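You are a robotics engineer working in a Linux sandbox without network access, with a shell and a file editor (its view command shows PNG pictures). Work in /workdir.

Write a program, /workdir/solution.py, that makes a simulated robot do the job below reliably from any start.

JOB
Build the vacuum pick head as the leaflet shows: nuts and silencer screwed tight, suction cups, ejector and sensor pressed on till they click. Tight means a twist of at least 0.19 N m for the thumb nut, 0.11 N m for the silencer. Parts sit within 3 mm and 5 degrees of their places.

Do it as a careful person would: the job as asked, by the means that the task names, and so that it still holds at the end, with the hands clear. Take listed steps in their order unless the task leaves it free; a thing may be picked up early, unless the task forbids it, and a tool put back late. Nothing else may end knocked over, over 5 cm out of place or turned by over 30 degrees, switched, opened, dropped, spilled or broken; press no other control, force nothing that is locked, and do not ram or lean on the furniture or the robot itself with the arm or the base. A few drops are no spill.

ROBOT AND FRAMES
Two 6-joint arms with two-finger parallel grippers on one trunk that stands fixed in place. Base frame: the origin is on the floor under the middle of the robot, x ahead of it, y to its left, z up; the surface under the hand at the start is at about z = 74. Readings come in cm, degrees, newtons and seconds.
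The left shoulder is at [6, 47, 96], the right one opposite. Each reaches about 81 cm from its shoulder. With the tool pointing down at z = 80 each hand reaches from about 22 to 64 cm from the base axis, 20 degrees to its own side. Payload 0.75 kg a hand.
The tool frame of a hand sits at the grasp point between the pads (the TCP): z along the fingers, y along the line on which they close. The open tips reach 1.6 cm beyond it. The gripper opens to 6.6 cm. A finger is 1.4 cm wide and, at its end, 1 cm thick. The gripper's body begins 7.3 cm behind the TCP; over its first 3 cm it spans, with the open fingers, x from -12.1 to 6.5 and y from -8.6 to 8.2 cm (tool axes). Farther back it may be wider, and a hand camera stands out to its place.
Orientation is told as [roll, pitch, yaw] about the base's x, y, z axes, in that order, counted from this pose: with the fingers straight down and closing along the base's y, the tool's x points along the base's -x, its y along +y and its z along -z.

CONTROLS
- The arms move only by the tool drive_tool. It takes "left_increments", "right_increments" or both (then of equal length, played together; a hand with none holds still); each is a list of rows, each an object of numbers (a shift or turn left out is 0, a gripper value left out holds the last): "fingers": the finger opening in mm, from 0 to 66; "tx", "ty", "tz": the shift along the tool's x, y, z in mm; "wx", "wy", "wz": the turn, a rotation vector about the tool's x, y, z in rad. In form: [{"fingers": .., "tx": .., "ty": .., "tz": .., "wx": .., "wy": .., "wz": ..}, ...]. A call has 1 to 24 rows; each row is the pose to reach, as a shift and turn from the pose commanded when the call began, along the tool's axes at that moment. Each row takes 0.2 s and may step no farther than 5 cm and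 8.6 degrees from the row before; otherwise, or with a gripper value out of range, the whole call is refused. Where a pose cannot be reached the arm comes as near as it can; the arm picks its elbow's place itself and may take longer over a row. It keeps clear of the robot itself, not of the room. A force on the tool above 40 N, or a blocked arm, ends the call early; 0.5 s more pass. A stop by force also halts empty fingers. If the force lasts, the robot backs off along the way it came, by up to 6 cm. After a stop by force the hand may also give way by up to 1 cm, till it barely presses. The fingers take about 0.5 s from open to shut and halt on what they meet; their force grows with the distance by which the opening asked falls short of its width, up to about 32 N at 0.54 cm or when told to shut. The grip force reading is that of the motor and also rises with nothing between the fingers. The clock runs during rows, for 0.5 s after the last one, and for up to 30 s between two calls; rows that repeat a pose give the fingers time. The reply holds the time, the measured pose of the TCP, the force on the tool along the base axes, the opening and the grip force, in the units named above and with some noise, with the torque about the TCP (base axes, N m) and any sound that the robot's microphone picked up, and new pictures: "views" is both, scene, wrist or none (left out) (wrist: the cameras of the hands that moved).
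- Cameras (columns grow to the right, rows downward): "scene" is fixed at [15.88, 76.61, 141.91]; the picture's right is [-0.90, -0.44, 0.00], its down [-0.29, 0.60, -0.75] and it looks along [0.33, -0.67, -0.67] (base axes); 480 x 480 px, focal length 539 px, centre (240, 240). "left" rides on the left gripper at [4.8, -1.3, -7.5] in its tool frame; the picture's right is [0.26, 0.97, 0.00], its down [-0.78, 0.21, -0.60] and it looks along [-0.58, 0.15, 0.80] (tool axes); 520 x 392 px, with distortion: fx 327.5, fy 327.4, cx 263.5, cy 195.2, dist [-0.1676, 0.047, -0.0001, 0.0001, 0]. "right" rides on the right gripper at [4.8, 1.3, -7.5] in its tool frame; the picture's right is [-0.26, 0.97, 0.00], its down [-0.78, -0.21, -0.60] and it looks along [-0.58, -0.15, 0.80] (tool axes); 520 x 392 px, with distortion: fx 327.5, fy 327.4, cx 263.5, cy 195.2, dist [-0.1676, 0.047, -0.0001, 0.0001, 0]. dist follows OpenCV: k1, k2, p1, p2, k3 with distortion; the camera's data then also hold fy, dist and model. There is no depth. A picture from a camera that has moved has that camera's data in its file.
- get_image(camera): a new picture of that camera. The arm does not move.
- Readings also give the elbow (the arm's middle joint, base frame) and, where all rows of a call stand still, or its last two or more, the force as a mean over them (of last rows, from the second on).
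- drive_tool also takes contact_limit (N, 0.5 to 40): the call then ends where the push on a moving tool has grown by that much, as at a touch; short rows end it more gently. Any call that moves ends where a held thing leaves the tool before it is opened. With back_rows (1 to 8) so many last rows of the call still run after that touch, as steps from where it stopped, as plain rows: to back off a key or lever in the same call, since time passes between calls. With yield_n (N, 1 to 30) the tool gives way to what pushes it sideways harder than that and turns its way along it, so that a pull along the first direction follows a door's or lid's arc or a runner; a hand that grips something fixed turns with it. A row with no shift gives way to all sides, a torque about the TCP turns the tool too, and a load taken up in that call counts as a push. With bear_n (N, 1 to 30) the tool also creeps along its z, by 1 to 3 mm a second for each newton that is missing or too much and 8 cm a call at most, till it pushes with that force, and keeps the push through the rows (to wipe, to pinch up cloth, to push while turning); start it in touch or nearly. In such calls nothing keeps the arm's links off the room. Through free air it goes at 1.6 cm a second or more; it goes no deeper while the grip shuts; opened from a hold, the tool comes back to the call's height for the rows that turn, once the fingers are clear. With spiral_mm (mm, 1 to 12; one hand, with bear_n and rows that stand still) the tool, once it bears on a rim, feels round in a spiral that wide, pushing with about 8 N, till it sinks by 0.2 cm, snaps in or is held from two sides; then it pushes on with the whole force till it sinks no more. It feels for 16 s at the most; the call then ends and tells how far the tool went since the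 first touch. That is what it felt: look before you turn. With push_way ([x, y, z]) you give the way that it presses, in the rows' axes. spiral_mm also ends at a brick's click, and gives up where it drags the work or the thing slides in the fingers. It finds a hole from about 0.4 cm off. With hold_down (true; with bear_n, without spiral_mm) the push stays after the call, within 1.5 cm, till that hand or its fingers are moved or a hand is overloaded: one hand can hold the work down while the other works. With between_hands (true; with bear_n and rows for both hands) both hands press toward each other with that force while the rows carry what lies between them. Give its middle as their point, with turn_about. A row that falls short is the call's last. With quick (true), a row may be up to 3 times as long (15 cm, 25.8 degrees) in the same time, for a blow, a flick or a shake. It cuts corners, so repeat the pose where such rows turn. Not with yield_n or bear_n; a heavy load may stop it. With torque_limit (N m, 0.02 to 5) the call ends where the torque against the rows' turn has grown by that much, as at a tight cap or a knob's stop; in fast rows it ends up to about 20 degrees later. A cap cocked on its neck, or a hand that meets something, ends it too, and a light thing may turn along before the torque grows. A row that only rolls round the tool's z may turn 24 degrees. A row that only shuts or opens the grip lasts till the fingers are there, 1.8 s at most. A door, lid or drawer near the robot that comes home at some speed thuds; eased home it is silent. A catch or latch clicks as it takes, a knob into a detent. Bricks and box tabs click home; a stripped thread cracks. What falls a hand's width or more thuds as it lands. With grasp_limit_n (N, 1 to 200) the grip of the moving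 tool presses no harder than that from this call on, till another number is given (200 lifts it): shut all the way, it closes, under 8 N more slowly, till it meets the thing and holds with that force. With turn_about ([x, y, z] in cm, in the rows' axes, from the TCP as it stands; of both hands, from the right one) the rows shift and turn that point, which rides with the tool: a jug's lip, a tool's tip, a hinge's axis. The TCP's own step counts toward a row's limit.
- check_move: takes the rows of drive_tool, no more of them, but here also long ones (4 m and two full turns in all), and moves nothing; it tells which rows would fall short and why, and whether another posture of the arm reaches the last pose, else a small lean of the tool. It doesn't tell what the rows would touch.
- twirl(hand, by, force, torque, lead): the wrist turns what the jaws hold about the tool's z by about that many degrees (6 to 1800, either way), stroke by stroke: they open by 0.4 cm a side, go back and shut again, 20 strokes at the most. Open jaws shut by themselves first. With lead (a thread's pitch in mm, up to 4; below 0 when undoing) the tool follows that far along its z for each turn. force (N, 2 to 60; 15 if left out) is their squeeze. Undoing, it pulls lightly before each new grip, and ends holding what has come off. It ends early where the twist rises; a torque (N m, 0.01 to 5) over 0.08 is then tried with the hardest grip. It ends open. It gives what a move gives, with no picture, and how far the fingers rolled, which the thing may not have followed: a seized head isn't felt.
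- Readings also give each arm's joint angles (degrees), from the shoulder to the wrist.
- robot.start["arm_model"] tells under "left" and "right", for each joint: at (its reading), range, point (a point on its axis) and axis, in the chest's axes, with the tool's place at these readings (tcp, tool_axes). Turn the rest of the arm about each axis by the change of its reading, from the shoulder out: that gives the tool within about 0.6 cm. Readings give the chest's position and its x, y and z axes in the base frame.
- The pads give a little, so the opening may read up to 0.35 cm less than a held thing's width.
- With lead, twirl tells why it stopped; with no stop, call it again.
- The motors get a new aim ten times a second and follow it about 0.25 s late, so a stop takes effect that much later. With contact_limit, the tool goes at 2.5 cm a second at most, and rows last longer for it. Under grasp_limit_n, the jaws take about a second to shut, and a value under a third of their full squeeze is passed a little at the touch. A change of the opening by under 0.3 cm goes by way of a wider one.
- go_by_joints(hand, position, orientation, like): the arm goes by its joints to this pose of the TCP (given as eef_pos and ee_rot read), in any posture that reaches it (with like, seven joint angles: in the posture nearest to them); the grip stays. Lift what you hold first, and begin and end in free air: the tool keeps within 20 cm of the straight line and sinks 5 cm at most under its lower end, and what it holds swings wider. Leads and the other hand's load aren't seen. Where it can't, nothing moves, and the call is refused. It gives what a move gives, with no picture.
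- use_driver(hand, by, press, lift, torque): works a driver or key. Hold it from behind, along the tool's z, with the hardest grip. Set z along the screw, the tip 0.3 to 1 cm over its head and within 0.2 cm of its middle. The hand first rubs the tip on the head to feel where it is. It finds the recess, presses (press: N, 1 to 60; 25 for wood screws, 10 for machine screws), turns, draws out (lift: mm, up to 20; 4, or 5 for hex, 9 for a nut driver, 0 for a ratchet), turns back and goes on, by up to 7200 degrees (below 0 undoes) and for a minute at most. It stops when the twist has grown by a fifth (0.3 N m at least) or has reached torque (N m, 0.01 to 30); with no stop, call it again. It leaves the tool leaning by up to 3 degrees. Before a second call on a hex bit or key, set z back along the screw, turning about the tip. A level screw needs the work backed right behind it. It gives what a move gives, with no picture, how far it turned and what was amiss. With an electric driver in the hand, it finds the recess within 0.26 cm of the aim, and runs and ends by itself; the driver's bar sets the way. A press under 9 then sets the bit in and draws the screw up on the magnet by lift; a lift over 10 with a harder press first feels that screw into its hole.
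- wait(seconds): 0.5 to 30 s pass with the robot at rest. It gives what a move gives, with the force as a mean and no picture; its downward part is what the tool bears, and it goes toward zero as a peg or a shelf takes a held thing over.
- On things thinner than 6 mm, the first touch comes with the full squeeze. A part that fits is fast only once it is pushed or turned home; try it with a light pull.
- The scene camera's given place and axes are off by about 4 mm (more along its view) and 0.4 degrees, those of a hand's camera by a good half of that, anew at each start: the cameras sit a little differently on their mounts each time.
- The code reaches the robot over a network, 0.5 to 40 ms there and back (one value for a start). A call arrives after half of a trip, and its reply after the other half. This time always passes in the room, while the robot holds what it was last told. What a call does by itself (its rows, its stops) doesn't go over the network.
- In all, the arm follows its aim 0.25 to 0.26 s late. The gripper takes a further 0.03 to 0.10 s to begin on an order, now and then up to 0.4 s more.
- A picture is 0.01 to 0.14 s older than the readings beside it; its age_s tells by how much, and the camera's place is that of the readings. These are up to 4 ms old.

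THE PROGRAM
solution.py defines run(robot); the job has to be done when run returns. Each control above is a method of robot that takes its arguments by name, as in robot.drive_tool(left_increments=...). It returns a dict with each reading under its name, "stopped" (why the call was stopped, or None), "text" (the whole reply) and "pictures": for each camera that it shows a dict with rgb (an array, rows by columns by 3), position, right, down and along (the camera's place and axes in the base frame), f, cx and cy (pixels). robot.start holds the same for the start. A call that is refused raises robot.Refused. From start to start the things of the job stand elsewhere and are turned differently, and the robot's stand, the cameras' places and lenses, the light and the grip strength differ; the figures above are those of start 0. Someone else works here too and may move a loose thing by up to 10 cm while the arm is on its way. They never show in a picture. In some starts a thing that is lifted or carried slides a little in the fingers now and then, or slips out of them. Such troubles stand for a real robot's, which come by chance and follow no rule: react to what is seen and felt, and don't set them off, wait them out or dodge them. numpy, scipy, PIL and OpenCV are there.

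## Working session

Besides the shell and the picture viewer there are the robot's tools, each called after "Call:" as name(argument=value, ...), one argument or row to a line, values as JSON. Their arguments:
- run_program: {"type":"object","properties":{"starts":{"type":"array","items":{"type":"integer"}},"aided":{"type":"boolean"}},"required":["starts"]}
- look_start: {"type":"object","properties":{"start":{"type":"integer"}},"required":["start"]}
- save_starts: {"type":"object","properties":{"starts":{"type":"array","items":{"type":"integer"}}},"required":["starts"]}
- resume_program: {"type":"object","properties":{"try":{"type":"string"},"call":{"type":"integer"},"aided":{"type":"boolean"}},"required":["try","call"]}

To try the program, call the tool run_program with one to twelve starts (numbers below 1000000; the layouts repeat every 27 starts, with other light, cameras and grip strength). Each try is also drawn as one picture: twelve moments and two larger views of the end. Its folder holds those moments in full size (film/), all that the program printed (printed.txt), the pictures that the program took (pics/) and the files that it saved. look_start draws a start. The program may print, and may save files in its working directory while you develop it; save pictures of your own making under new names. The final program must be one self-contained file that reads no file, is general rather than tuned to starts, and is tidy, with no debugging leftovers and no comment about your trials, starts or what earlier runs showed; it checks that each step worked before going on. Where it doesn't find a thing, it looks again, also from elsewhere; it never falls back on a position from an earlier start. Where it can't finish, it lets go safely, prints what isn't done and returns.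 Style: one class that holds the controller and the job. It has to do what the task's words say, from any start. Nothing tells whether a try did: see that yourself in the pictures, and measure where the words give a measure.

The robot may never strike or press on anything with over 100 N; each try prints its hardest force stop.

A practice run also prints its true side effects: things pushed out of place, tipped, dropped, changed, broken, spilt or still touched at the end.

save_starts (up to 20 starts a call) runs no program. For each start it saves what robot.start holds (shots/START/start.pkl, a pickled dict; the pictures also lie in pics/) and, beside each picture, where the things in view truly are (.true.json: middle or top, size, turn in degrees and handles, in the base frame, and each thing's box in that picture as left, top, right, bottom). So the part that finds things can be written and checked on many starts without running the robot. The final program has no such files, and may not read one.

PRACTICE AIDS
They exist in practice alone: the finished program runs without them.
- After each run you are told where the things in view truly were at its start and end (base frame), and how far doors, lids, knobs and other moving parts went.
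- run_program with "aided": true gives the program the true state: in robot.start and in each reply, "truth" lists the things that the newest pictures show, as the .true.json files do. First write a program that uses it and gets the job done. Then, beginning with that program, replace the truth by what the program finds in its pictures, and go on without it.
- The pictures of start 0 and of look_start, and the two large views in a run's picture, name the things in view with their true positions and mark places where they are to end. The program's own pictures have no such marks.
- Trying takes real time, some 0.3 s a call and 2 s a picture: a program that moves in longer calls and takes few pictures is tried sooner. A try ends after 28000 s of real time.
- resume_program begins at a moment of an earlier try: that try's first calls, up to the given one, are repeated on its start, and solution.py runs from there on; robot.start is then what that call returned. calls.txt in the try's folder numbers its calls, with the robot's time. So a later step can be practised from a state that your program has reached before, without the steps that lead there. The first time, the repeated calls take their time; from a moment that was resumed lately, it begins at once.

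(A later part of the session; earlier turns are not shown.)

```bash
cd /workdir && cat src/c_scene.py src/z_dev.py; cat src/b_vision.py
```

```text
# ---------------------------------------------------------------------------- finding things

MAP_LOW, MAP_HIGH, MAP_STEP = np.array([4.0, -78.0]), np.array([98.0, 78.0]), 0.4
FLAT = firmness((0.05 * DEG, 0.05 * DEG, 4 * DEG), (1.0, 1.0, 0.03))


def map_points():
    axes = [np.arange(low, high, MAP_STEP) for low, high in zip(MAP_LOW, MAP_HIGH)]
    return np.stack(np.meshgrid(*axes, [TABLE], indexing="ij"), -1)[:, :, 0]


def mosaic(shots, z):
    """A map of the level z, each place from the camera most nearly over it, and where it is known."""
    points = map_points()
    rgb, nearest = np.zeros(points.shape, np.float32), np.full(points.shape[:2], np.inf)
    for shot in shots:
        view, known = top_view(shot, MAP_LOW, MAP_HIGH, z, MAP_STEP)
        away = np.where(known, norm(points[..., :2] - shot.camera[:2, 3]), np.inf)
        rgb[away < nearest] = view[away < nearest]
        nearest = np.minimum(nearest, away)
    return rgb, nearest < np.inf


def hues(rgb):
    """Brightness, and how green, how red and how yellow the colours are beside the table's."""
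    light = rgb.mean(-1)
    red, green, blue = np.moveaxis(rgb, -1, 0) / (light + 0.15)
    return light, green - np.maximum(red, blue), red - green, np.minimum(red, green) - blue


def outside(box, x, y):
    """How far places lie outside a box, seen from above."""
    (left, near, _), (right, far, _) = box
    return np.maximum(np.maximum(left - x, x - right), np.maximum(near - y, y - far))


def over(box, points, margin=0.0):
    return outside(box, points[..., 0], points[..., 1]) < -margin


def ringed(distance):
    """A pattern that asks for a feature within a shape, and for its lack round it."""
    return (distance < 0) - 0.7 * ((distance > 0.3) & (distance < 1.8))


def search_map(features, pattern, half, yaws, allowed=True):
    """The flat pose at which a pattern(x, y) best fits maps of features, and its merit up to 1."""
    cells = int(half / MAP_STEP)
    grid = MAP_STEP * np.moveaxis(np.mgrid[-cells:cells + 1, -cells:cells + 1], 0, -1)
    features = np.pad(np.dstack(features).astype(np.float32), ((cells,), (cells,), (0,)))
    best = (-np.inf, None)
    for yaw in yaws:
        weights = np.dstack(pattern(*np.moveaxis(grid @ turn(z=yaw)[:2, :2], -1, 0)))
        weights = (weights / np.abs(weights).sum()).astype(np.float32)
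        merits = np.where(allowed, cv2.matchTemplate(features, weights, cv2.TM_CCORR), -1)
        cell = np.unravel_index(merits.argmax(), merits.shape)
        if merits[cell] > best[0]:
            best = merits[cell], flat_pose(*(MAP_LOW + MAP_STEP * np.array(cell)), yaw)
    return best[1], best[0]


def search_body(shots, centre, radius, yaws, covered=False):
    """The flat pose near centre that best explains the blue and the black, and its merit.

    covered tells that the strip lies on the blue bar.
    """
    rgb, known = mosaic(shots, TABLE + 2.3)
    light = rgb.mean(2)
    tint = (rgb[..., 2] - rgb[..., 0]) / (3 * light + 0.3)
    blue = tint - np.median(np.append(tint[known & (light > 0.7)], 0)) > 0.075
    dark = ~blue & (light < 0.7)

    def pattern(x, y):
        bar = outside(BAR, x, y)
        return [(bar < 0) * np.where(covered & (bar < -0.5), -0.2, 1) - 0.3 * (abs(bar - 1.4) < 0.6),
                0.4 * (outside(BLOCK, x, y) < 0)]

    return search_map([(2 * blue - 1) * known, (2 * dark - 1) * known], pattern, 16, yaws,
                      norm(map_points()[..., :2] - centre[:2]) < radius)


def view_cost(shot, point):
    """The camera's distance from a point, and much more where it is partly hidden."""
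    ring = pixels_of(shot, point + hole(0, 0, 0, 2.2, 8)[0])
    return norm(shot.camera[:3, 3] - point) + 200 * (sample(shot.hidden, ring[None], 1) > 0).mean()


def nearest_shots(shots, point, count):
    """The best few views of a point."""
    costs = [view_cost(shot, point) for shot in shots]
    return [shots[i] for i in np.argsort(costs)[:count] if costs[i] <= max(90, min(costs))]


def fullest_shots(shots, points, count):
    """The few shots that show most of a large thing's points."""
    shares = [(sample(shot.hidden, pixels_of(shot, points)[None], 1) == 0).mean() for shot in shots]
    return [shots[i] for i in np.argsort(shares)[::-1][:count] if shares[i] >= 0.5 * max(shares)]


def find_table(shots):
    """The box of the table's top, as far back as the arms have work to do."""
    rgb, known = mosaic(shots, TABLE)
    light = np.ma.array(rgb.mean(2), mask=~known)
    x, y = map_points()[:, 0, 0], map_points()[0, :, 1]
    ahead = np.ma.median(light[:, np.abs(y) < 45], axis=1).filled(0)
    rise = (ahead[2:] - ahead[:-2]) * (x[1:-1] < 34) * (ahead[2:] > 0.7)
    near = x[1:-1][rise.argmax()]
    beside = np.ma.median(light[(x > near + 2) & (x < 80)], axis=0).filled(0) < 0.55
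    return ((near, y[beside & (y < -45)].max(initial=-65), 0),
            (79.0, y[beside & (y > 45)].min(initial=65), 0))


def find_leaflet(shots):
    """The leaflet, by the foot of its cream board; its frame lies at the middle of that foot."""
    rgb, known = mosaic(shots, TABLE)
    light, _, _, yellow = hues(rgb)
    cream = (light > 0.8) & (yellow > 0.035) & (yellow < 0.3)
    foot = ((-21, 0, 0), (21, 9, 0))

    def pattern(x, y):
        return [(y < 2.5) * ringed(outside(foot, x, y)) + 0.2 * (outside(foot, x, y) < 0)]

    pose, merit = search_map([(2 * cream - 1) * known], pattern, 24, np.arange(-125, -54) * DEG,
                             map_points()[..., 0] > 50)
    return Thing(LEAFLET, pose, merit)


def find_stand(shots, kind, table, others):
    """A dark stand of this kind: the likeliest dark patches are tried till its edges fit one."""
    shots = [masked(shot, others) for shot in shots]
    rgb, known = mosaic(shots, TABLE + 0.8)
    known &= over(table, map_points()) & (np.ptp(rgb, axis=2) < 0.2)
    tried, found = np.zeros_like(known), []

    def pattern(x, y):
        return [ringed(np.min([outside(box, x, y) for box in kind.boxes], 0))]

    for level in (0.66, 0.66, 0.8, 0.8, 0.55):
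        dark = np.clip((level - rgb.mean(2)) / 0.08, -1, 1) * known
        pose, _ = search_map([dark], pattern, 13, np.arange(-180, 0, 4) * DEG, ~tried)
        views = nearest_shots(shots, pose[:3, 3], 2)
        for yaw in (0, np.pi):
            fit = fit_thing(views, kind, pose @ turn(z=yaw), FLAT, (12, 8, 5, 3, 2))
            found.append(Thing(kind, fit.pose, fit.share))
        if max(map(merit_of, found)) > 0.8:
            break
        tried = (level == 0.66) & (norm(map_points() - pose[:3, 3]) < 5) & ~tried.any()
    return max(found, key=merit_of)


def find_strip(shots, table, others):
    rgb, known = mosaic([masked(shot, others) for shot in shots], TABLE + 1.5)
    light, _, _, yellow = hues(rgb)
    pale = np.clip(3 * (light - 1.05) + 12 * np.minimum(yellow - 0.03, 0.05), -1, 1)

    def pattern(x, y):
        return [ringed(outside(STRIP_BOX, x, y))]

    known &= over(table, map_points())
    pose, _ = search_map([pale * known], pattern, 16, np.arange(0, 180, 2) * DEG)
    views = []
    for x in (-9, 0, 9):
        views += [shot for shot in nearest_shots(shots, carry(pose, (x, 0, 1)), 2)
                  if not any(shot is view for view in views)]
    return fitted_strip(views, pose)


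def fitted_strip(shots, guess):
    """The strip about there: on the table, on its rest, or askew between the two."""
    flat, found = flat_pose(*guess[:2, 3], bearing(guess[:3, 0])), []
    for z, roll in ((0, 0), (1.2, 0), (0.65, 28), (0.65, -28)):
        prior = firmness(((3 if roll else 0.1) * DEG, 3 * DEG, 5 * DEG), (1.0, 1.0, 0.3))
        fit = fit_thing(shots, STRIP, flat @ shift(z=z) @ turn(roll * DEG), prior, (12, 8, 5, 3, 2))
        sunk = TABLE - (fit.pose[2, 3] if not roll else lowest_point(STRIP, fit.pose))
        pose = shift(z=sunk * (sunk > -0.3)) @ fit.pose
        found.append(Thing(STRIP, pose, fit.share - 0.05 * bool(roll)))
    return max(found, key=merit_of)


def lowest_point(kind, pose):
    if kind.profile:
        return carry(pose, rings_of(kind)[0])[:, 2].min()
    return min(carry(pose, corners_of(block(*box)))[:, 2].min() for box in kind.boxes)


def attitudes(kind, spins):
    """The ways a part may stand or lie, upright first, each turned in so many steps."""
    spins = [turn(z=2 * np.pi * i / spins) for i in range(spins)]
    standing = spins[:1] if kind.profile else spins[:len(spins) // 2]
    rolls = [np.eye(4)] + [turn(z=np.pi / 2)] * (not kind.profile)
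    return (standing + [spin @ turn(np.pi) for spin in standing]
            + [spin @ turn(tilt * DEG) @ roll for spin in spins for tilt in kind.lying
               for roll in rolls])


def resting(kind, attitude, place, floor):
    """The pose of a part in this attitude with its middle over the place."""
    pose = shift(*place[:2]) @ attitude @ inverse(kind.solids[0].pose)
    return shift(z=floor - lowest_point(kind, pose)) @ pose


def floors_at(stands, place, margin):
    """The levels that a part may stand on at about this place."""
    depth = min([outside(stand.kind.boxes[0], *carry(inverse(stand.pose), place)[:2])
                 for stand in stands if stand.kind in TRAYS], default=99)
    return [TABLE] * bool(depth > -margin) + [TABLE + STEM_TRAY[1][2]] * bool(depth < margin)


def oddity(part, stands):
    """How much less likely this pose of a part is than standing upright."""
    tilt = angle_between(part.pose[:3, 2], UP) / DEG
    lowest = lowest_point(part.kind, part.pose)
    afloat = min(abs(lowest - floor) for floor in floors_at(stands, middle_of(part), 0.7))
    askew = min(abs(tilt - usual) for usual in (0, 180) + part.kind.lying)
    return 0.12 * (tilt > 10) + 0.4 * max(afloat - 0.15, 0) + 0.01 * max(askew - 8, 0)


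def recognise(shots, kind, sighting, stands):
    """The pose of a part of this kind that best explains what is seen along a line of sight.

    sighting(z) gives the place where that line crosses the level z.
    """
    reach = min(0.9 * shots[0].lens[0] / norm(shots[0].camera[:3, 3] - sighting(TABLE)), 16)
    found = []
    for attitude in attitudes(kind, 12):
        standing = abs(attitude[2, 2]) > 0.99
        if attitude[2, 2] < 0.99 and max(map(merit_of, found)) > 0.78:
            break
        for floor in floors_at(stands, sighting(TABLE + 1.8), 1.5):
            middle = sighting(middle_of(Thing(kind, resting(kind, attitude, (0, 0), floor)))[2])
            guess = resting(kind, attitude, middle, floor)
            tilt = 0.2 * DEG if standing else 3 * DEG
            prior = firmness((tilt, tilt, 20 * DEG), (1, 1, 0.05 if standing else 0.1))
            fit = fit_thing(shots, kind, guess, about(guess, middle, prior),
                            (reach, reach * 0.7, reach * 0.4, 3, 2))
            found.append(Thing(kind, fit.pose, fit.share - oddity(Thing(kind, fit.pose), stands)))
    return max(found, key=merit_of)


def blobs_of(mask, scale, least):
    """The middles of the patches that have about a part's size."""
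    mask = cv2.morphologyEx(mask.astype(np.uint8), cv2.MORPH_CLOSE, np.ones((5, 5), np.uint8))
    _, _, stats, middles = cv2.connectedComponentsWithStats(mask)
    return [middle for area, middle in zip(stats[1:, cv2.CC_STAT_AREA], middles[1:])
            if least < area / scale[int(middle[1]), int(middle[0])] ** 2 < 30]


def bores_in(shot, light, free):
    """Pixels that are dark amid an even, lighter ring of a nut's size."""
    soft = cv2.GaussianBlur(light, (0, 0), 1.0)
    darkest = (soft == cv2.erode(soft, np.ones((7, 7), np.uint8))) & free
    darkest &= cv2.morphologyEx(soft, cv2.MORPH_BLACKHAT, np.ones((21, 21), np.uint8)) > 0.08
    pixels = np.argwhere(darkest)[:, ::-1]
    if not len(pixels):
        return []
    rings = on_level(shot, pixels, TABLE + 1.6)[:, None] + hole(0, 0, 0, 0.8, 12)[0]
    around = np.sort(sample(light, pixels_of(shot, rings)), 1)
    dimmest, brightest, inside = around[:, 1], around[:, -2], light[darkest]
    return pixels[(inside < 0.85 * dimmest) & (dimmest > 0.6)
                  & (brightest - dimmest < 0.8 * (dimmest - inside))]


def spots_in(shot, known, table):
    """Pixels that show something new on the table, each with the kinds that it may be."""
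    light, green, red, yellow = hues(cv2.GaussianBlur(shot.rgb, (0, 0), 0.8))
    ground = on_level(shot, np.dstack(np.indices(light.shape)[::-1]), TABLE + 1)
    scale = shot.lens[0] / norm(ground - shot.camera[:3, 3])
    free = over(table, ground) & (scale > 5)
    free &= masked(shot, known, 3).hidden == 0
    tints = ((green > 0.14, (CUP,)), (red > 0.4, (EJECTOR,)),
             ((yellow > 0.22) & (red < 0.4) & (green < 0.1), (STEM, SENSOR)))
    plain = free & (grown(np.any([mask for mask, _ in tints], 0).astype(np.uint8), 4) == 0)
    spots = [(pixel, kinds) for mask, kinds in tints for pixel in blobs_of(mask & free, scale, 0.8)]
    cream = plain & (yellow > 0.04) & (light > 0.6)
    spots += [(pixel, (SILENCER,)) for pixel in blobs_of(cream, scale, 1.5)]
    return spots + [(pixel, (NUT,)) for pixel in bores_in(shot, light, plain)]


def find_parts(shots, known, stands, table):
    """The small loose parts that the shots show, the likeliest first."""
    spots = [(shot, pixel, kinds) for shot in shots for pixel, kinds in spots_in(shot, known, table)]

    def awkwardness(spot):
        shot, pixel, kinds = spot
        place = on_level(shot, pixel, TABLE + 1.5)
        return (NUT in kinds, view_cost(shot, place))

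    parts = []
    for shot, pixel, kinds in sorted(spots, key=awkwardness):
        line = np.array([on_level(shot, pixel, TABLE + z) for z in np.arange(0.5, 4.6, 0.5)])
        if room_at([part for part in parts if part.merit > 0.35], line).min() > 0.5:
            views = [shot] + [view for view in nearest_shots(shots, line[2], 2) if view is not shot][:1]
            parts.append(max((recognise(views, kind, partial(on_level, shot, pixel), stands)
                              for kind in kinds), key=merit_of))
    return sorted(parts, key=merit_of, reverse=True)


# ============================================================================ development only
import pickle as _pk, time as _time, os as _os, traceback as _tb
cv2.setNumThreads(1)
_N = [0]; _TRUTH = [None]
_TXT = open("notes.txt", "w")
np.set_printoptions(linewidth=300, suppress=True, precision=2)
def note(*a):
    print(f"[{_N[0]}]", *(round(float(x), 2) if isinstance(x, (float, np.floating)) else x for x in a), file=_TXT, flush=True)
class _Recorder:
    def __init__(s, robot):
        s._r = robot; s.start = robot.start; s.Refused = robot.Refused; s.keep("start", {}, robot.start)
    def keep(s, n, k, o):
        o = dict(o)
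        if o.get("truth") is not None and o.get("pictures"): _TRUTH[0] = o["truth"]
        if o.get("pictures"):
            o["pictures"] = {c: {**p, "rgb": cv2.imencode(".png", p["rgb"], [cv2.IMWRITE_PNG_COMPRESSION, 1])[1]} for c, p in o["pictures"].items()}
        with open("log.pk", "ab") as f: _pk.dump((n, k, o), f)
    def __getattr__(s, n):
        def f(**k):
            o = getattr(s._r, n)(**k); _N[0] += 1; s.keep(n, k, o)
            if o.get("stopped") and "torque grew" not in o["stopped"]: note("STOP", n, o["stopped"][:150])
            if "out of reach" in o["text"]: note("REACH", [l[-90:] for l in o["text"].splitlines() if "out of reach" in l])
            h = [l for l in o["text"].splitlines() if "heard" in l and "snap" not in l]
            if h: note("SOUND", h)
            return o
        return f
_NAME = {'stem': 'brass stem', 'cup': 'suction cup', 'nut': 'thumb nut', 'ejector': 'ejector cartridge', 'sensor': 'vacuum sensor', 'strip': 'retaining strip', 'body': 'pick head body', 'leaflet': 'pick head leaflet'}
def _true(name, p):
    return min([t for t in _TRUTH[0] or [] if t["name"] == _NAME.get(name, name)], key=lambda t: norm(np.subtract(t["centre"], p)), default=None)
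def report(b, things=None):
    out = []
    for t in (b.fixtures + b.loose if things is None else things):
        m = middle_of(t); tilt = angle_between(t.pose[:3, 2], UP) / DEG
        out.append("%s(%.0f,%.0f,%.1f%s m%.2f)" % (t.kind.name[:3], m[0], m[1], t.pose[2, 3] - TABLE, " t%.0f" % tilt if tilt > 2 else "", t.merit))
    return " ".join(out)
def describe(part, move):
    T = grasps_of(part.kind)[0][move.grasp, move.spin]; W = part.pose @ T
    return "%s cost %.1f lean %.0f/%.0f grip %s -> %s" % (move.hand, move.cost, np.degrees(np.arccos(-T[2, 2])), np.degrees(np.arccos(np.clip(-W[2, 2], -1, 1))), T[:3, 3], "seat" if move.rest is None else "%s %.1f" % (move.rest[:3, 3], move.rest[2, 2]))
def truth_in_tool(b, hand, part):
    pose = b.tool(hand) @ part.pose if isinstance(part, Load) else part.pose
    m = middle_of(Thing(part.kind, pose)); t = _true(part.kind.name, m)
    return "" if t is None else "true-est %s tilt %s/%.0f" % (t["centre"] - m, t["tilt"], angle_between(pose[:3, 2], UP) / DEG)
_BIAS = [np.zeros(3)]
def mark_bias(b, seat):
    """true minus estimated place of the load's foot, relative to the seat, at the last picture"""
    _BIAS[0] = np.zeros(3) * np.nan
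    pose = b.tool(b.load.hand) @ b.load.pose; m = middle_of(Thing(seat.kind, pose))
    t = _true(seat.kind.name, m); B = _true("body", (0, 0, 0))
    if t is None or B is None: return
    true_seat = (flat_pose(*B["centre"][:2], B["yaw"] * DEG) @ seat.pose)[:3, 3]
    _BIAS[0] = (t["centre"] - m) - (true_seat - (b.body @ seat.pose)[:3, 3])
def true_miss(b, seat):
    return "TRUE %s" % ((b.tool(b.load.hand) @ b.load.pose)[:3, 3] - (b.body @ seat.pose)[:3, 3] + _BIAS[0] - seat.travel * UP)
def truth_on_body(b, part, fresh=False):
    if not fresh: return ""
    t = _true(part.kind.name, middle_of(part)); B = _true("body", (0, 0, 0))
    if t is None or B is None: return ""
    return "true %s tilt %s yaw %.0f" % (carry(inverse(flat_pose(*B["centre"][:2], B["yaw"] * DEG)), t["centre"]), t["tilt"], (t["yaw"] - B["yaw"]) % 360)
_KINDS = {k: v for k, v in globals().items() if isinstance(v, Kind)}
def _plain(x):
    if isinstance(x, Kind): return {"__kind": [k for k, v in _KINDS.items() if v is x][0]}
    if isinstance(x, Seat): return {"__seat": SEATS.index(x)}
    if hasattr(x, "__dataclass_fields__"): return {"__cls": type(x).__name__, **{k: _plain(v) for k, v in x.__dict__.items()}}
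    if type(x) is dict: return {k: _plain(v) for k, v in x.items() if k not in ("pictures",)}
    if type(x) in (list, tuple): return type(x)(_plain(v) for v in x)
    return x
def _rich(x):
    if type(x) is dict:
        if "__kind" in x: return _KINDS[x["__kind"]]
        if "__seat" in x: return SEATS[x["__seat"]]
        d = {k: _rich(v) for k, v in x.items() if k != "__cls"}
        if "__cls" in x:
            o = object.__new__(globals()[x["__cls"]]); o.__dict__.update(d); return o
        return d
    if type(x) in (list, tuple): return type(x)(_rich(v) for v in x)
    return x
def checkpoint(b, name):
    _pk.dump(_plain({k: v for k, v in b.__dict__.items() if k != "robot"}), open(f"ck_{name}.pkl", "wb")); note("CK", name, "clock", b.state["clock"], "cpu %.0f" % _time.process_time())
def restore(robot, path):
    b = object.__new__(PickHeadBuilder); b.__dict__.update(_rich(_pk.load(open(path, "rb")))); b.robot = robot
    return b
_run = run
def run(robot):
    t = _time.time()
    try: _run(_Recorder(robot))
    except Exception:
        note(_tb.format_exc()); print(_tb.format_exc()[-400:])
    note("real %.0f s, cpu %.0f s" % (_time.time() - t, _time.process_time()))

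# ---------------------------------------------------------------------------- pictures

BRIGHTER = np.array([0.58, 0.58, 0.58])
BLUER = np.array([-0.8, 0.0, 0.6])
ANY_STEP = np.zeros(3)


@dataclass
class Shot:
    """A picture with the table's grey scaled to 1, and the state of the arm that took it."""
    rgb: np.ndarray
    lens: tuple
    camera: np.ndarray
    hidden: np.ndarray
    hand: str = None
    joints: np.ndarray = None
    reading: np.ndarray = None
    gap: float = 0.0


@dataclass
class Fit:
    """A model's pose, what the edges tell of it, and what share and number of them match."""
    pose: np.ndarray
    information: np.ndarray
    share: float = 0.0
    count: int = 0


def project(lens, points):
    """Pixels of points given in the camera's axes; far off the picture for those out of view."""
    fx, fy, cx, cy, k1, k2 = lens
    plane = points[..., :2] / np.maximum(points[..., 2:], 0.2)
    square = np.minimum((plane ** 2).sum(-1, keepdims=True), 2.0)
    return plane * (1 + k1 * square + k2 * square ** 2) * (fx, fy) + (cx, cy)


def sight_lines(lens, pixels):
    fx, fy, cx, cy, k1, k2 = lens
    plane = bent = (np.asarray(pixels, float) - (cx, cy)) / (fx, fy)
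    for _ in range(10):
        square = (plane ** 2).sum(-1, keepdims=True)
        plane = bent / (1 + k1 * square + k2 * square ** 2)
    return np.concatenate([plane, np.ones_like(plane[..., :1])], -1)


def pixels_of(shot, points):
    return project(shot.lens, carry(inverse(shot.camera), points))


def on_level(shot, pixels, z):
    """Where the lines of sight through these pixels meet the level z."""
    lines = sight_lines(shot.lens, pixels) @ shot.camera[:3, :3].T
    eye = shot.camera[:3, 3]
    return eye + lines * (z - eye[2]) / np.minimum(lines[..., 2:], -1e-3)


def sample(image, pixels, outside=0.0):
    """The image's values at an (n, m, 2) array of pixels."""
    return cv2.remap(image, pixels.astype(np.float32), None, cv2.INTER_LINEAR,
                     borderMode=cv2.BORDER_CONSTANT, borderValue=(outside,) * 3)


def paint_hull(mask, pixels, value=1):
    corners = np.clip(pixels * 8, -2e4, 2e4).astype(np.int32)
    cv2.fillConvexPoly(mask, cv2.convexHull(corners), value, shift=3)


def grown(mask, pixels):
    return cv2.dilate(mask, np.ones((2 * pixels + 1,) * 2, np.uint8))


def top_view(shot, low, high, z, step):
    """The picture redrawn as a map of the level z, indexed [x, y], and where it is known."""
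    x, y = np.meshgrid(np.arange(low[0], high[0], step), np.arange(low[1], high[1], step),
                       indexing="ij")
    pixels = pixels_of(shot, np.stack([x, y, np.full_like(x, z)], -1))
    return sample(shot.rgb, pixels), sample(shot.hidden, pixels, 1) == 0


def trace_edges(shot, seen, tangents, steps, reach):
    """Looks for the picture's edge across each model edge, within reach pixels.

    Going to the left of its tangent, as seen by the camera, an edge must show the given step in
    colour. Returns the pixels found, the normals, which were in view and which were found.
    """
    pixels = project(shot.lens, seen)
    along = unit(project(shot.lens, seen + 0.01 * tangents) - pixels)
    normals = np.c_[along[:, 1], -along[:, 0]]
    pitch = max(0.5, reach / 12)
    offsets = np.arange(-round(reach / pitch) - 3, round(reach / pitch) + 4) * pitch
    track = pixels[:, None] + offsets[:, None] * normals[:, None]
    colours = sum(sample(shot.rgb, track + side * along[:, None]) for side in (-1, 0, 1)) / 3
    covered = sample(shot.hidden, track, 1) > 0
    change = colours[:, 4:] - colours[:, :-4]
    strength = norm(change)
    wrong = np.einsum("nsc,nc->ns", change, steps) < 0.15 * strength * norm(steps)[:, None]
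    tints = steps - steps.mean(1, keepdims=True)
    tinted = np.einsum("nsc,nc->ns", colours / (colours.mean(2, keepdims=True) + 0.1), tints)
    wrong &= tinted[:, 4:] - tinted[:, :-4] < 0.03
    middle = strength[:, 1:-1]
    peak = (middle >= strength[:, :-2]) & (middle > strength[:, 2:]) & (middle > 0.035)
    peak &= ~(wrong[:, 1:-1] | covered[:, 1:-5] | covered[:, 5:-1])
    merit = peak * np.sqrt(middle) * np.exp(-0.7 * (offsets[3:-3] / reach) ** 2)
    best, rows = merit.argmax(1), np.arange(len(seen))
    before, at, after = (strength[rows, best + i] for i in range(3))
    fine = 0.5 * (before - after) / np.minimum(before - 2 * at + after, -1e-9)
    found = pixels + (offsets[best + 3] + pitch * fine)[:, None] * normals
    centre = len(offsets) // 2
    in_view = ~covered[:, centre - 2:centre + 3].any(1) & (seen[:, 2] > 1)
    return found, normals, in_view, in_view & peak[rows, best]


def match_edges(shot, edges_of, pose, reach):
    """The model points that have a picture edge near them, those edges, and how many are in view."""
    local = inverse(shot.camera) @ pose
    points, tangents, steps = edges_of(shot, pose)
    if not len(points):
        return points, points[:, :2], points[:, :2], 0
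    found, normals, in_view, good = trace_edges(
        shot, carry(local, points), tangents @ local[:3, :3].T, steps, reach)
    return points[good], found[good], normals[good], in_view.sum()


def fit_model(shots, edges_of, guess, prior, reaches):
    """Moves a model till its edges lie on those of the pictures.

    edges_of(shot, pose) gives the points, tangents and colour steps of the edges that a shot
    would show; prior is the information that ties the pose to the guess.
    """
    fit = Fit(guess, np.zeros((6, 6)))
    for reach in reaches:
        matches = [match_edges(shot, edges_of, fit.pose, reach) for shot in shots]
        scale = max(0.4, reach / 4)
        for _ in range(3):
            fit.information, counts = np.zeros((6, 6)), []
            pull = -prior @ vector_of(inverse(guess) @ fit.pose)
            for shot, (points, found, normals, _) in zip(shots, matches):
                local = inverse(shot.camera) @ fit.pose
                seen = carry(local, points)
                pixels = project(shot.lens, seen)
                misses = ((found - pixels) * normals).sum(1)
                nudged = project(shot.lens, seen + 1e-3 * local[:3, :3].T[:, None])
                slopes = ((nudged - pixels) * normals).sum(2).T / 1e-3
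                slopes = np.c_[np.cross(points, slopes), slopes]
                weights = 1 / (scale ** 2 + misses ** 2)
                fit.information += slopes.T @ (slopes * weights[:, None])
                pull += slopes.T @ (weights * misses)
                allowed = 0.45 + 0.2 * reach + 0.025 * shot.lens[0] / norm(seen)
                counts.append(int((np.abs(misses) < allowed).sum()))
            fit.pose = fit.pose @ motion(np.linalg.solve(fit.information + prior, pull))
        fit.count = sum(counts)
        fit.share = np.mean([count / max(match[3], 20) for count, match in zip(counts, matches)])
    return fit


def line_edge(start, end, step, spacing=0.5):
    start, end = np.asarray(start, float), np.asarray(end, float)
    count = max(2, int(norm(end - start) / spacing))
    points = start + (end - start) * (np.arange(count)[:, None] + 1) / (count + 1)
    return points, np.tile(unit(end - start), (count, 1)), np.tile(step, (count, 1))


def circle_edge(centre, radius, step, count=20):
    """A level circle; step is the change of colour into it, seen from above."""
    angles = np.arange(count) * 2 * np.pi / count
    spokes = np.c_[np.cos(angles), np.sin(angles), np.zeros(count)]
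    return np.add(centre, radius * spokes), np.cross(UP, spokes), np.tile(step, (count, 1))


def rectangle_edges(low, high, z, step, spacing=0.5):
    corners = [(low[0], low[1], z), (high[0], low[1], z), (high[0], high[1], z),
               (low[0], high[1], z)]
    return [line_edge(corners[i - 1], corners[i], step, spacing) for i in range(4)]


def joined(edges):
    return tuple(np.concatenate(column) for column in zip(*edges))


def chosen(edges, which):
    return tuple(column[which] for column in edges)
```

```bash
cd /workdir && sed -n 170,187p src/d_ctrl.py; cat fn.sh brief.sh last.sh; ls
```

```text
            reply = dict(reply, stopped="a pose is out of reach")
        if not reply["stopped"]:
            self.aim[hand] = self.aim[hand] @ motion(steps[-1])
        elif "commanded pose is now the measured one" in reply["stopped"]:
            self.aim[hand] = self.reading(hand)
        else:
            self.aim[hand] = self.resting_aim(hand)
        return reply

    def drive(self, hand, aims, fingers=None, **options):
        """Commands these poses, one a row; returns the reply of the last call."""
        for first in range(0, len(aims), 20):
            steps = [vector_of(inverse(self.aim[hand]) @ aim) for aim in aims[first:first + 20]]
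            reply = self.send(hand, steps, fingers, **options)
            if reply["stopped"]:
                break
        return reply

f () 
{ 
    ./last.sh $1 210 | awk -v a=$2 -v b=$3 -F'[][]' '$2>=a && $2<=b' | grep -v -E "survey|inspect"
}
g () 
{ 
    ./last.sh $1 ${4:-210} | awk -v a=$2 -v b=$3 -F'[][]' '$2>=a && $2<=b' | grep -v -E "survey"
}
#!/bin/bash
# brief.sh START [width]: only the main events
./last.sh $1 ${2:-170} | grep -E "SETBACK|REACH|STOP|SOUND|SHIFT|BODY|SWEEP|Trace|Error|real|CK|calibrated|no clear|dragged" | sed 's/np.float64//g; s/array//g' | awk '/ CK /{printf "%s%s ", $1, $3; c=1; next}{if(c)print ""; c=0; print}'
#!/bin/bash
# last.sh [start] [width]
cut -c1-${2:-260} $(ls -d /workdir/runs/*_start${1:-0} | tail -1)/notes.txt | tr -s ' ' | sed 's/-0\. /0 /g; s/ 0\. / 0 /g'
__pycache__
an1.py
an2.py
brief.sh
build.sh
calls.py
cc.py
ds.py
ed.py
exp.py
fn.sh
geo.py
lag.py
last.sh
m_body.py
m_fing.py
maps.py
meas.py
off.py
old
pics
pics.py
pk.py
rp.py
runs
shots
show.py
solution.py
src
start0
sv.py
t1.py
t10.py
t11.py
t12.py
t13.py
t14.py
t15.py
t16.py
t17.py
t18.py
t19.py
t2.py
t20.py
t21.py
t22.py
t23.py
t24.py
t25.py
t26.py
t27.py
t28.py
t29.py
t3.py
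t30.py
t31.py
t32.py
t4.py
t5.py
t6.py
t7.py
t8.py
t9.py
tau.py
tmp
tr.py
track.py
```

```bash
cd /workdir; grep -h -E "pressed|peck (ejector|sensor)|stuck" runs/027_*/notes.txt | tr -s ' ' | cut -c1-150 | grep -v -E "pressed 7" | head -60; grep -l -E "ejector" runs/027_*/notes.txt | head -20; cat rp.py
```

```text
[508] peck ejector [ 0.01 -0.03 0.57] -0.39 [-0.02 0.02 -0.39] TRUE [-0.07 0.02 -0.46] True
[512] pressed 10 -0.01 heard: snap
[537] peck sensor [-0. 0.07 0.39] -0.37 [-0.14 -0.07 -0.37] TRUE [-0.14 -0.05 -0.38] True
[538] pressed 4 0.03 heard: snap
[585] pressed 4 0.04 heard: snap
[514] peck ejector [-0.03 -0.03 0.29] -0.29 [-0.03 -0.04 -0.57] TRUE [-0.07 -0.02 -0.81] True
[517] pressed 10 0.19 heard: snap
[546] peck sensor [ 0.13 -0.03 0.41] -0.24 [-0.11 -0.02 -0.41] TRUE [-0.1 0.07 -0.53] True
[547] pressed 4 0.06 heard: snap
[250] stuck 2.93 2.92
[257] stuck 2.92 2.9
[370] stuck 1.55 1.55
[378] stuck 2.92 2.9
[281] stuck 3.07 2.97
[287] stuck 1.75 1.74
[293] stuck 1.7 1.68
[301] stuck 2.81 2.82
[305] stuck 2.96 2.8
[310] stuck 2.94 2.78
[329] stuck 3.24 3.16
[478] peck ejector [-0.01 -0.04 0.12] -0.27 [ 0.01 -0.04 -0.48] TRUE [-0.07 -0.01 -0.46] True
[481] pressed 10 -0.0 heard: snap
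[504] peck sensor [0.04 0. 0.4 ] -0.34 [ 0.02 -0.07 -0.34] TRUE [ 0.03 0.08 -0.51] True
[505] pressed 4 0.12 heard: snap
[612] pressed 4 0.06 heard: snap
[635] pressed 4 0.07 heard: snap
[237] stuck 1.98 1.78
[922] peck ejector [-0.02 -0.07 0.23] -0.1 [ 0.07 0.04 -0.43] TRUE [-0.17 0.09 -0.89] True
[923] stuck 0.92 0.7
[927] peck ejector [-0.03 -0.02 0.37] -0.14 [ 0.1 0.07 -0.47] TRUE [-0.23 -0. -0.93] True
[928] pressed 4 0.33 heard: snap
[951] peck sensor [0.03 0.03 0.37] -0.24 [-0.11 -0.03 -0.5 ] TRUE [-0.08 0.11 -0.48] True
[952] pressed 4 -0.03 heard: snap
[1026] pressed 4 0.04 heard: snap
[289] stuck 3.14 3.07
[294] stuck 3.22 3.01
[837] peck ejector [-0.04 0.02 0.31] -0.83 [-0.1 0.16 -0.83] TRUE [-0.18 0.23 -0.06] True
[844] pressed 22 0.16 
[850] peck ejector [-0.21 0.06 0.13] -0.94 [ 0.04 0.32 -0.94] TRUE [-0.13 0.51 -0.17] True
[857] pressed 22 -0.05 
[864] peck ejector [-0.03 -0.14 0.29] -0.3 [-0.09 0.29 -1.18] TRUE [-0. 0.24 -0.41] True
[871] pressed 22 -0.03 
[880] peck ejector [ 0.14 -0.07 0.4 ] -0.93 [-0.43 0.4 -0.93] TRUE [-0.52 0.57 -0.03] True
[887] pressed 22 0.39 
[893] peck ejector [0.05 0.01 0.39] -0.8 [-0.09 0.22 -0.8 ] TRUE [-0.01 0.48 0.1 ] True
[900] pressed 22 0.35 
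[904] peck ejector [ 0.02 -0.07 0.38] -0.96 [-0.23 0.3 -0.96] TRUE [-0.44 0.35 -0.05] True
[911] pressed 22 0.35 
[917] peck ejector [ 0.09 -0.06 0.22] -0.99 [-0.23 0.22 -0.99] TRUE [-0.39 0.7 -0.08] True
[924] pressed 22 0.35 
[929] peck ejector [ 0.06 -0.01 0.43] -0.96 [-0.07 0.3 -0.96] TRUE [-0.05 0.13 -0.05] True
[936] pressed 22 0.35 
[940] peck ejector [-0.03 -0.02 0.51] -1.01 [-0.39 0.58 -1.01] TRUE [-0.77 0.89 -0.1 ] True
[947] pressed 22 0.32 
[953] peck ejector [ 0.05 -0.01 0.22] -0.99 [-0.26 0.16 -0.99] TRUE [-0.04 0.17 -0.08] True
[960] pressed 22 0.37 
[1062] peck ejector [0.07 0.02 0.12] -0.22 [ 0.05 0.06 -0.23] TRUE [ 0.16 0.29 -0.04] False
[1067] peck ejector [-0.02 -0.02 0.15] -0.22 [-0.13 0.08 -0.21] TRUE [-0.18 0.46 -0.03] False
[1073] peck ejector [ 0.1 -0.03 0.53] -0.39 [-0.26 -0.02 -0.39] TRUE [-0.11 0.1 -0.2 ] True
[1077] pressed 10 -0.2 heard: snap
runs/027_start11/notes.txt
runs/027_start17/notes.txt
runs/027_start2/notes.txt
runs/027_start5/notes.txt
runs/027_start6/notes.txt
runs/027_start8/notes.txt
"""replay helpers for whole-job runs"""
from off import *
G={'note':lambda *a:None}
src=source('a_base','b_vision','c_parts','c_scene','d_ctrl','e_plan','f_job')
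dev=source('z_dev'); dev=dev[dev.index('_NAME ='):dev.index('_run = run')]
exec(src+'\nimport pickle as _pk, time as _time\n_TRUTH=[None]\n'+dev,G); globals().update({k:v for k,v in G.items() if not k.startswith('__') and k not in('run','load','sheet')})
def builder(run,ck): return G['restore'](None,f'{run}/ck_{ck}.pkl')
def shot_of(b,L,i):
    for n,k,o in L[max(0,i-60):i+1]: b.state.update(o)
    c=L[i][1].get('camera'); G['_TRUTH'][0]=L[i][2].get('truth')
    return b.shot_from(c,dec(L[i][2]['pictures'][c]))
def looks(L,a,b_): return [i for i in range(a,b_+1) if L[i][0]=='get_image']
def overlay(shot,part,half=45,k=4):
    uv=pixels_of(shot,middle_of(part)); im,f=crop(shot,uv,half,k)
    e=edges_of_kind(part.kind,shot,part.pose) if part.kind is not BODY else body_edges(shot,part.pose)
    return dots(im,f(pixels_of(shot,carry(part.pose,e[0]))))
```

```bash
cd /workdir && grep -h -B1 "at grasp" runs/027_*/notes.txt | grep sight | awk '{print $3, $(NF-1), $NF}' | sort -k1,1 -k3,3n | awk '{a[$1]=a[$1]" "$3"("$2")"; n[$1]++} END{for(k in a) print k, n[k], substr(a[k],1,110)}'; grep -n -E "ejector" runs/027_start11/notes.txt runs/027_start2/notes.txt | grep -E "inspect|FETCH|SHIFT" | tr -s ' ' | cut -c1-220
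```

```text
strip 14  0.99(140) 0.99(146) 0.99(149) 0.99(168) 1.0(113) 1.0(134) 1.0(140) 1.0(140) 1.0(141) 1.0(142) 1.0(142) 1.0(15
nut 62  0.36(36) 0.42(42) 0.44(44) 0.45(45) 0.48(48) 0.49(49) 0.52(52) 0.56(56) 0.77(77) 0.82(83) 0.83(84) 0.85(85) 0
ejector 13  0.0(0) 0.54(37) 0.63(43) 0.75(70) 0.77(70) 0.83(76) 0.85(71) 0.88(59) 0.89(86) 0.9(74) 0.91(86) 0.95(79) 0.97
sensor 8  0.73(81) 0.78(94) 0.8(113) 0.85(102) 0.86(122) 0.86(99) 0.87(124) 0.88(123)
cup 29  0.86(68) 0.86(70) 0.87(68) 0.91(93) 0.95(73) 0.95(76) 0.95(83) 0.96(73) 0.96(75) 0.99(76) 0.99(78) 0.99(80) 0
silencer 9  0.79(103) 0.82(108) 0.85(110) 0.85(114) 0.86(112) 0.88(119) 0.91(123) 0.91(125) 0.93(126)
stem 54  0.36(46) 0.41(51) 0.42(54) 0.43(43) 0.43(54) 0.44(57) 0.44(57) 0.45(50) 0.45(59) 0.48(48) 0.48(48) 0.49(46) 0
runs/027_start11/notes.txt:152:[493] inspect ejector [ 35.46 -44.88 75.47] eje(35,-45,-0.1 m0.99)
runs/027_start11/notes.txt:153:[493] FETCH ejector right cost 0.9 lean 0/0 grip [0. 0. 3.65] -> seat
runs/027_start2/notes.txt:7:[71] inspect ejector [34.74 9.42 75.58] eje(35,9,0.0 m0.98) cup(44,10,0.1 m0.85)
runs/027_start2/notes.txt:8:[71] SHIFT ejector left cost 0.3 lean 0/0 grip [0. 0. 2.9] -> [32.8 24. 74. ] 1.0
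```

```bash
cd /workdir && grep -n -E "ejector" runs/027_start17/notes.txt runs/027_start8/notes.txt runs/027_start5/notes.txt runs/027_start6/notes.txt| grep -E "inspect|FETCH|SHIFT|SETBACK" | tr -s ' ' | cut -c1-200; grep -B1 "at grasp" runs/027_*/notes.txt | grep "sight nut" | awk '$NF<0.6' | tr -s ' ' | cut -c1-140
```

```text
runs/027_start17/notes.txt:166:[500] inspect ejector [ 27.19 -40.31 76.13] eje(27,-40,0.7 m0.86)
runs/027_start17/notes.txt:167:[500] FETCH ejector right cost 2.0 lean 15/15 grip [0.31 0.08 3.61] -> seat
runs/027_start8/notes.txt:201:[758] inspect ejector [ 39.47 -26.38 76.19] eje(39,-26,0.6 m0.90)
runs/027_start8/notes.txt:202:[758] FETCH ejector right cost 1.7 lean 8/8 grip [-0.14 -0.08 3.64] -> seat
runs/027_start8/notes.txt:210:[798] inspect ejector [ 31.04 -25.59 74.94] eje(31,-26,0.9 t90 m0.69) sen(28,-16,1.1 t87 m0.43)
runs/027_start8/notes.txt:211:[798] SHIFT ejector right cost 12.4 lean 105/15 grip [0. 1.21 2.08] -> [30.47 6.87 74.95] 0.0
runs/027_start8/notes.txt:218:[822] inspect ejector [31.45 8.05 74.95] cup(29,1,0.1 m0.92) eje(32,9,0.7 t86 m0.47)
runs/027_start8/notes.txt:219:[822] FETCH ejector left cost 6.5 lean 45/41 grip [0. 0.88 3.28] -> seat
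runs/027_start8/notes.txt:248:[961] SETBACK the ejector does not go home
runs/027_start8/notes.txt:254:[1000] inspect ejector [33.73 29.76 75.57] eje(34,30,3.2 t180 m0.75)
runs/027_start8/notes.txt:255:[1000] SHIFT ejector left cost 21.9 lean 142/37 grip [ 0.74 -0.2 1.41] -> [27.6 16. 74.95] 0.0
runs/027_start8/notes.txt:262:[1021] inspect ejector [26.08 16.01 74.95] eje(26,16,0.9 t89 m0.70)
runs/027_start8/notes.txt:263:[1021] SHIFT ejector left cost 11.8 lean 98/9 grip [0. 1.24 2.24] -> [30.87 6.87 74.95] 0.0
runs/027_start8/notes.txt:270:[1046] inspect ejector [32.07 7.95 74.95] cup(29,1,0.0 m0.82) eje(32,8,1.0 t91 m0.65)
runs/027_start8/notes.txt:271:[1046] FETCH ejector left cost 6.3 lean 45/46 grip [0. 0.88 3.28] -> seat
runs/027_start5/notes.txt:153:[462] inspect ejector [33.6 -8.79 75.7 ] eje(34,-9,0.0 m0.99) cup(40,-4,-0.0 m0.85)
runs/027_start5/notes.txt:154:[462] FETCH ejector right cost 0.9 lean 0/0 grip [0. 0. 3.65] -> seat
runs/027_start6/notes.txt:209:[802] inspect ejector [ 51.78 -28.57 75.5 ] eje(52,-29,-0.0 m0.96)
runs/027_start6/notes.txt:210:[802] FETCH ejector right cost 1.5 lean 8/7 grip [0.14 0.08 3.64] -> seat
runs/027_start6/notes.txt:212:[804] SETBACK the ejector is not where it was
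runs/027_start6/notes.txt:215:[833] inspect ejector [ 61.25 -30.59 74.91] eje(61,-31,0.9 t90 m0.78)
runs/027_start6/notes.txt:216:[833] SHIFT ejector right cost 9.7 lean 60/30 grip [0. 1.08 3.02] -> [ 27.2 -24. 74. ] 1.0
runs/027_start6/notes.txt:221:[843] SETBACK the ejector cannot be brought there as it is held
runs/027_start6/notes.txt:227:[886] inspect ejector [ 31.15 -25.81 74.87] eje(31,-26,1.0 t93 m0.75)
runs/027_start6/notes.txt:228:[886] SHIFT ejector right cost 9.7 lean 60/33 grip [0. 1.08 3.02] -> [ 32. -36. 74.] 1.0
runs/027_start6/notes.txt:235:[906] inspect ejector [ 31.98 -36.02 75.6 ] eje(32,-36,-0.1 m0.99) sen(36,-46,-0.0 m0.98)
runs/027_start6/notes.txt:236:[906] FETCH ejector right cost 1.5 lean 8/7 grip [0.14 0.08 3.64] -> seat
runs/027_start20/notes.txt-[715] sight nut [-0.09 0.08 -0.08] 0.0 36 0.36
runs/027_start20/notes.txt-[750] sight nut [ 0.02 0.02 -0.11] 0.0 49 0.49
runs/027_start20/notes.txt-[754] sight nut [-0.05 0.08 -0.03] 0.1 52 0.52
runs/027_start20/notes.txt-[790] sight nut [-0.16 0.05 0.02] 0.1 56 0.56
runs/027_start20/notes.txt-[827] sight nut [-0.13 0.08 -0.03] 0.0 42 0.42
runs/027_start20/notes.txt-[890] sight nut [-0.13 0.11 -0.02] 0.0 44 0.44
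runs/027_start20/notes.txt-[892] sight nut [-0.07 -0. -0.04] 0.0 45 0.45
runs/027_start20/notes.txt-[927] sight nut [-0.18 0.05 -0.02] 0.1 48 0.48
```

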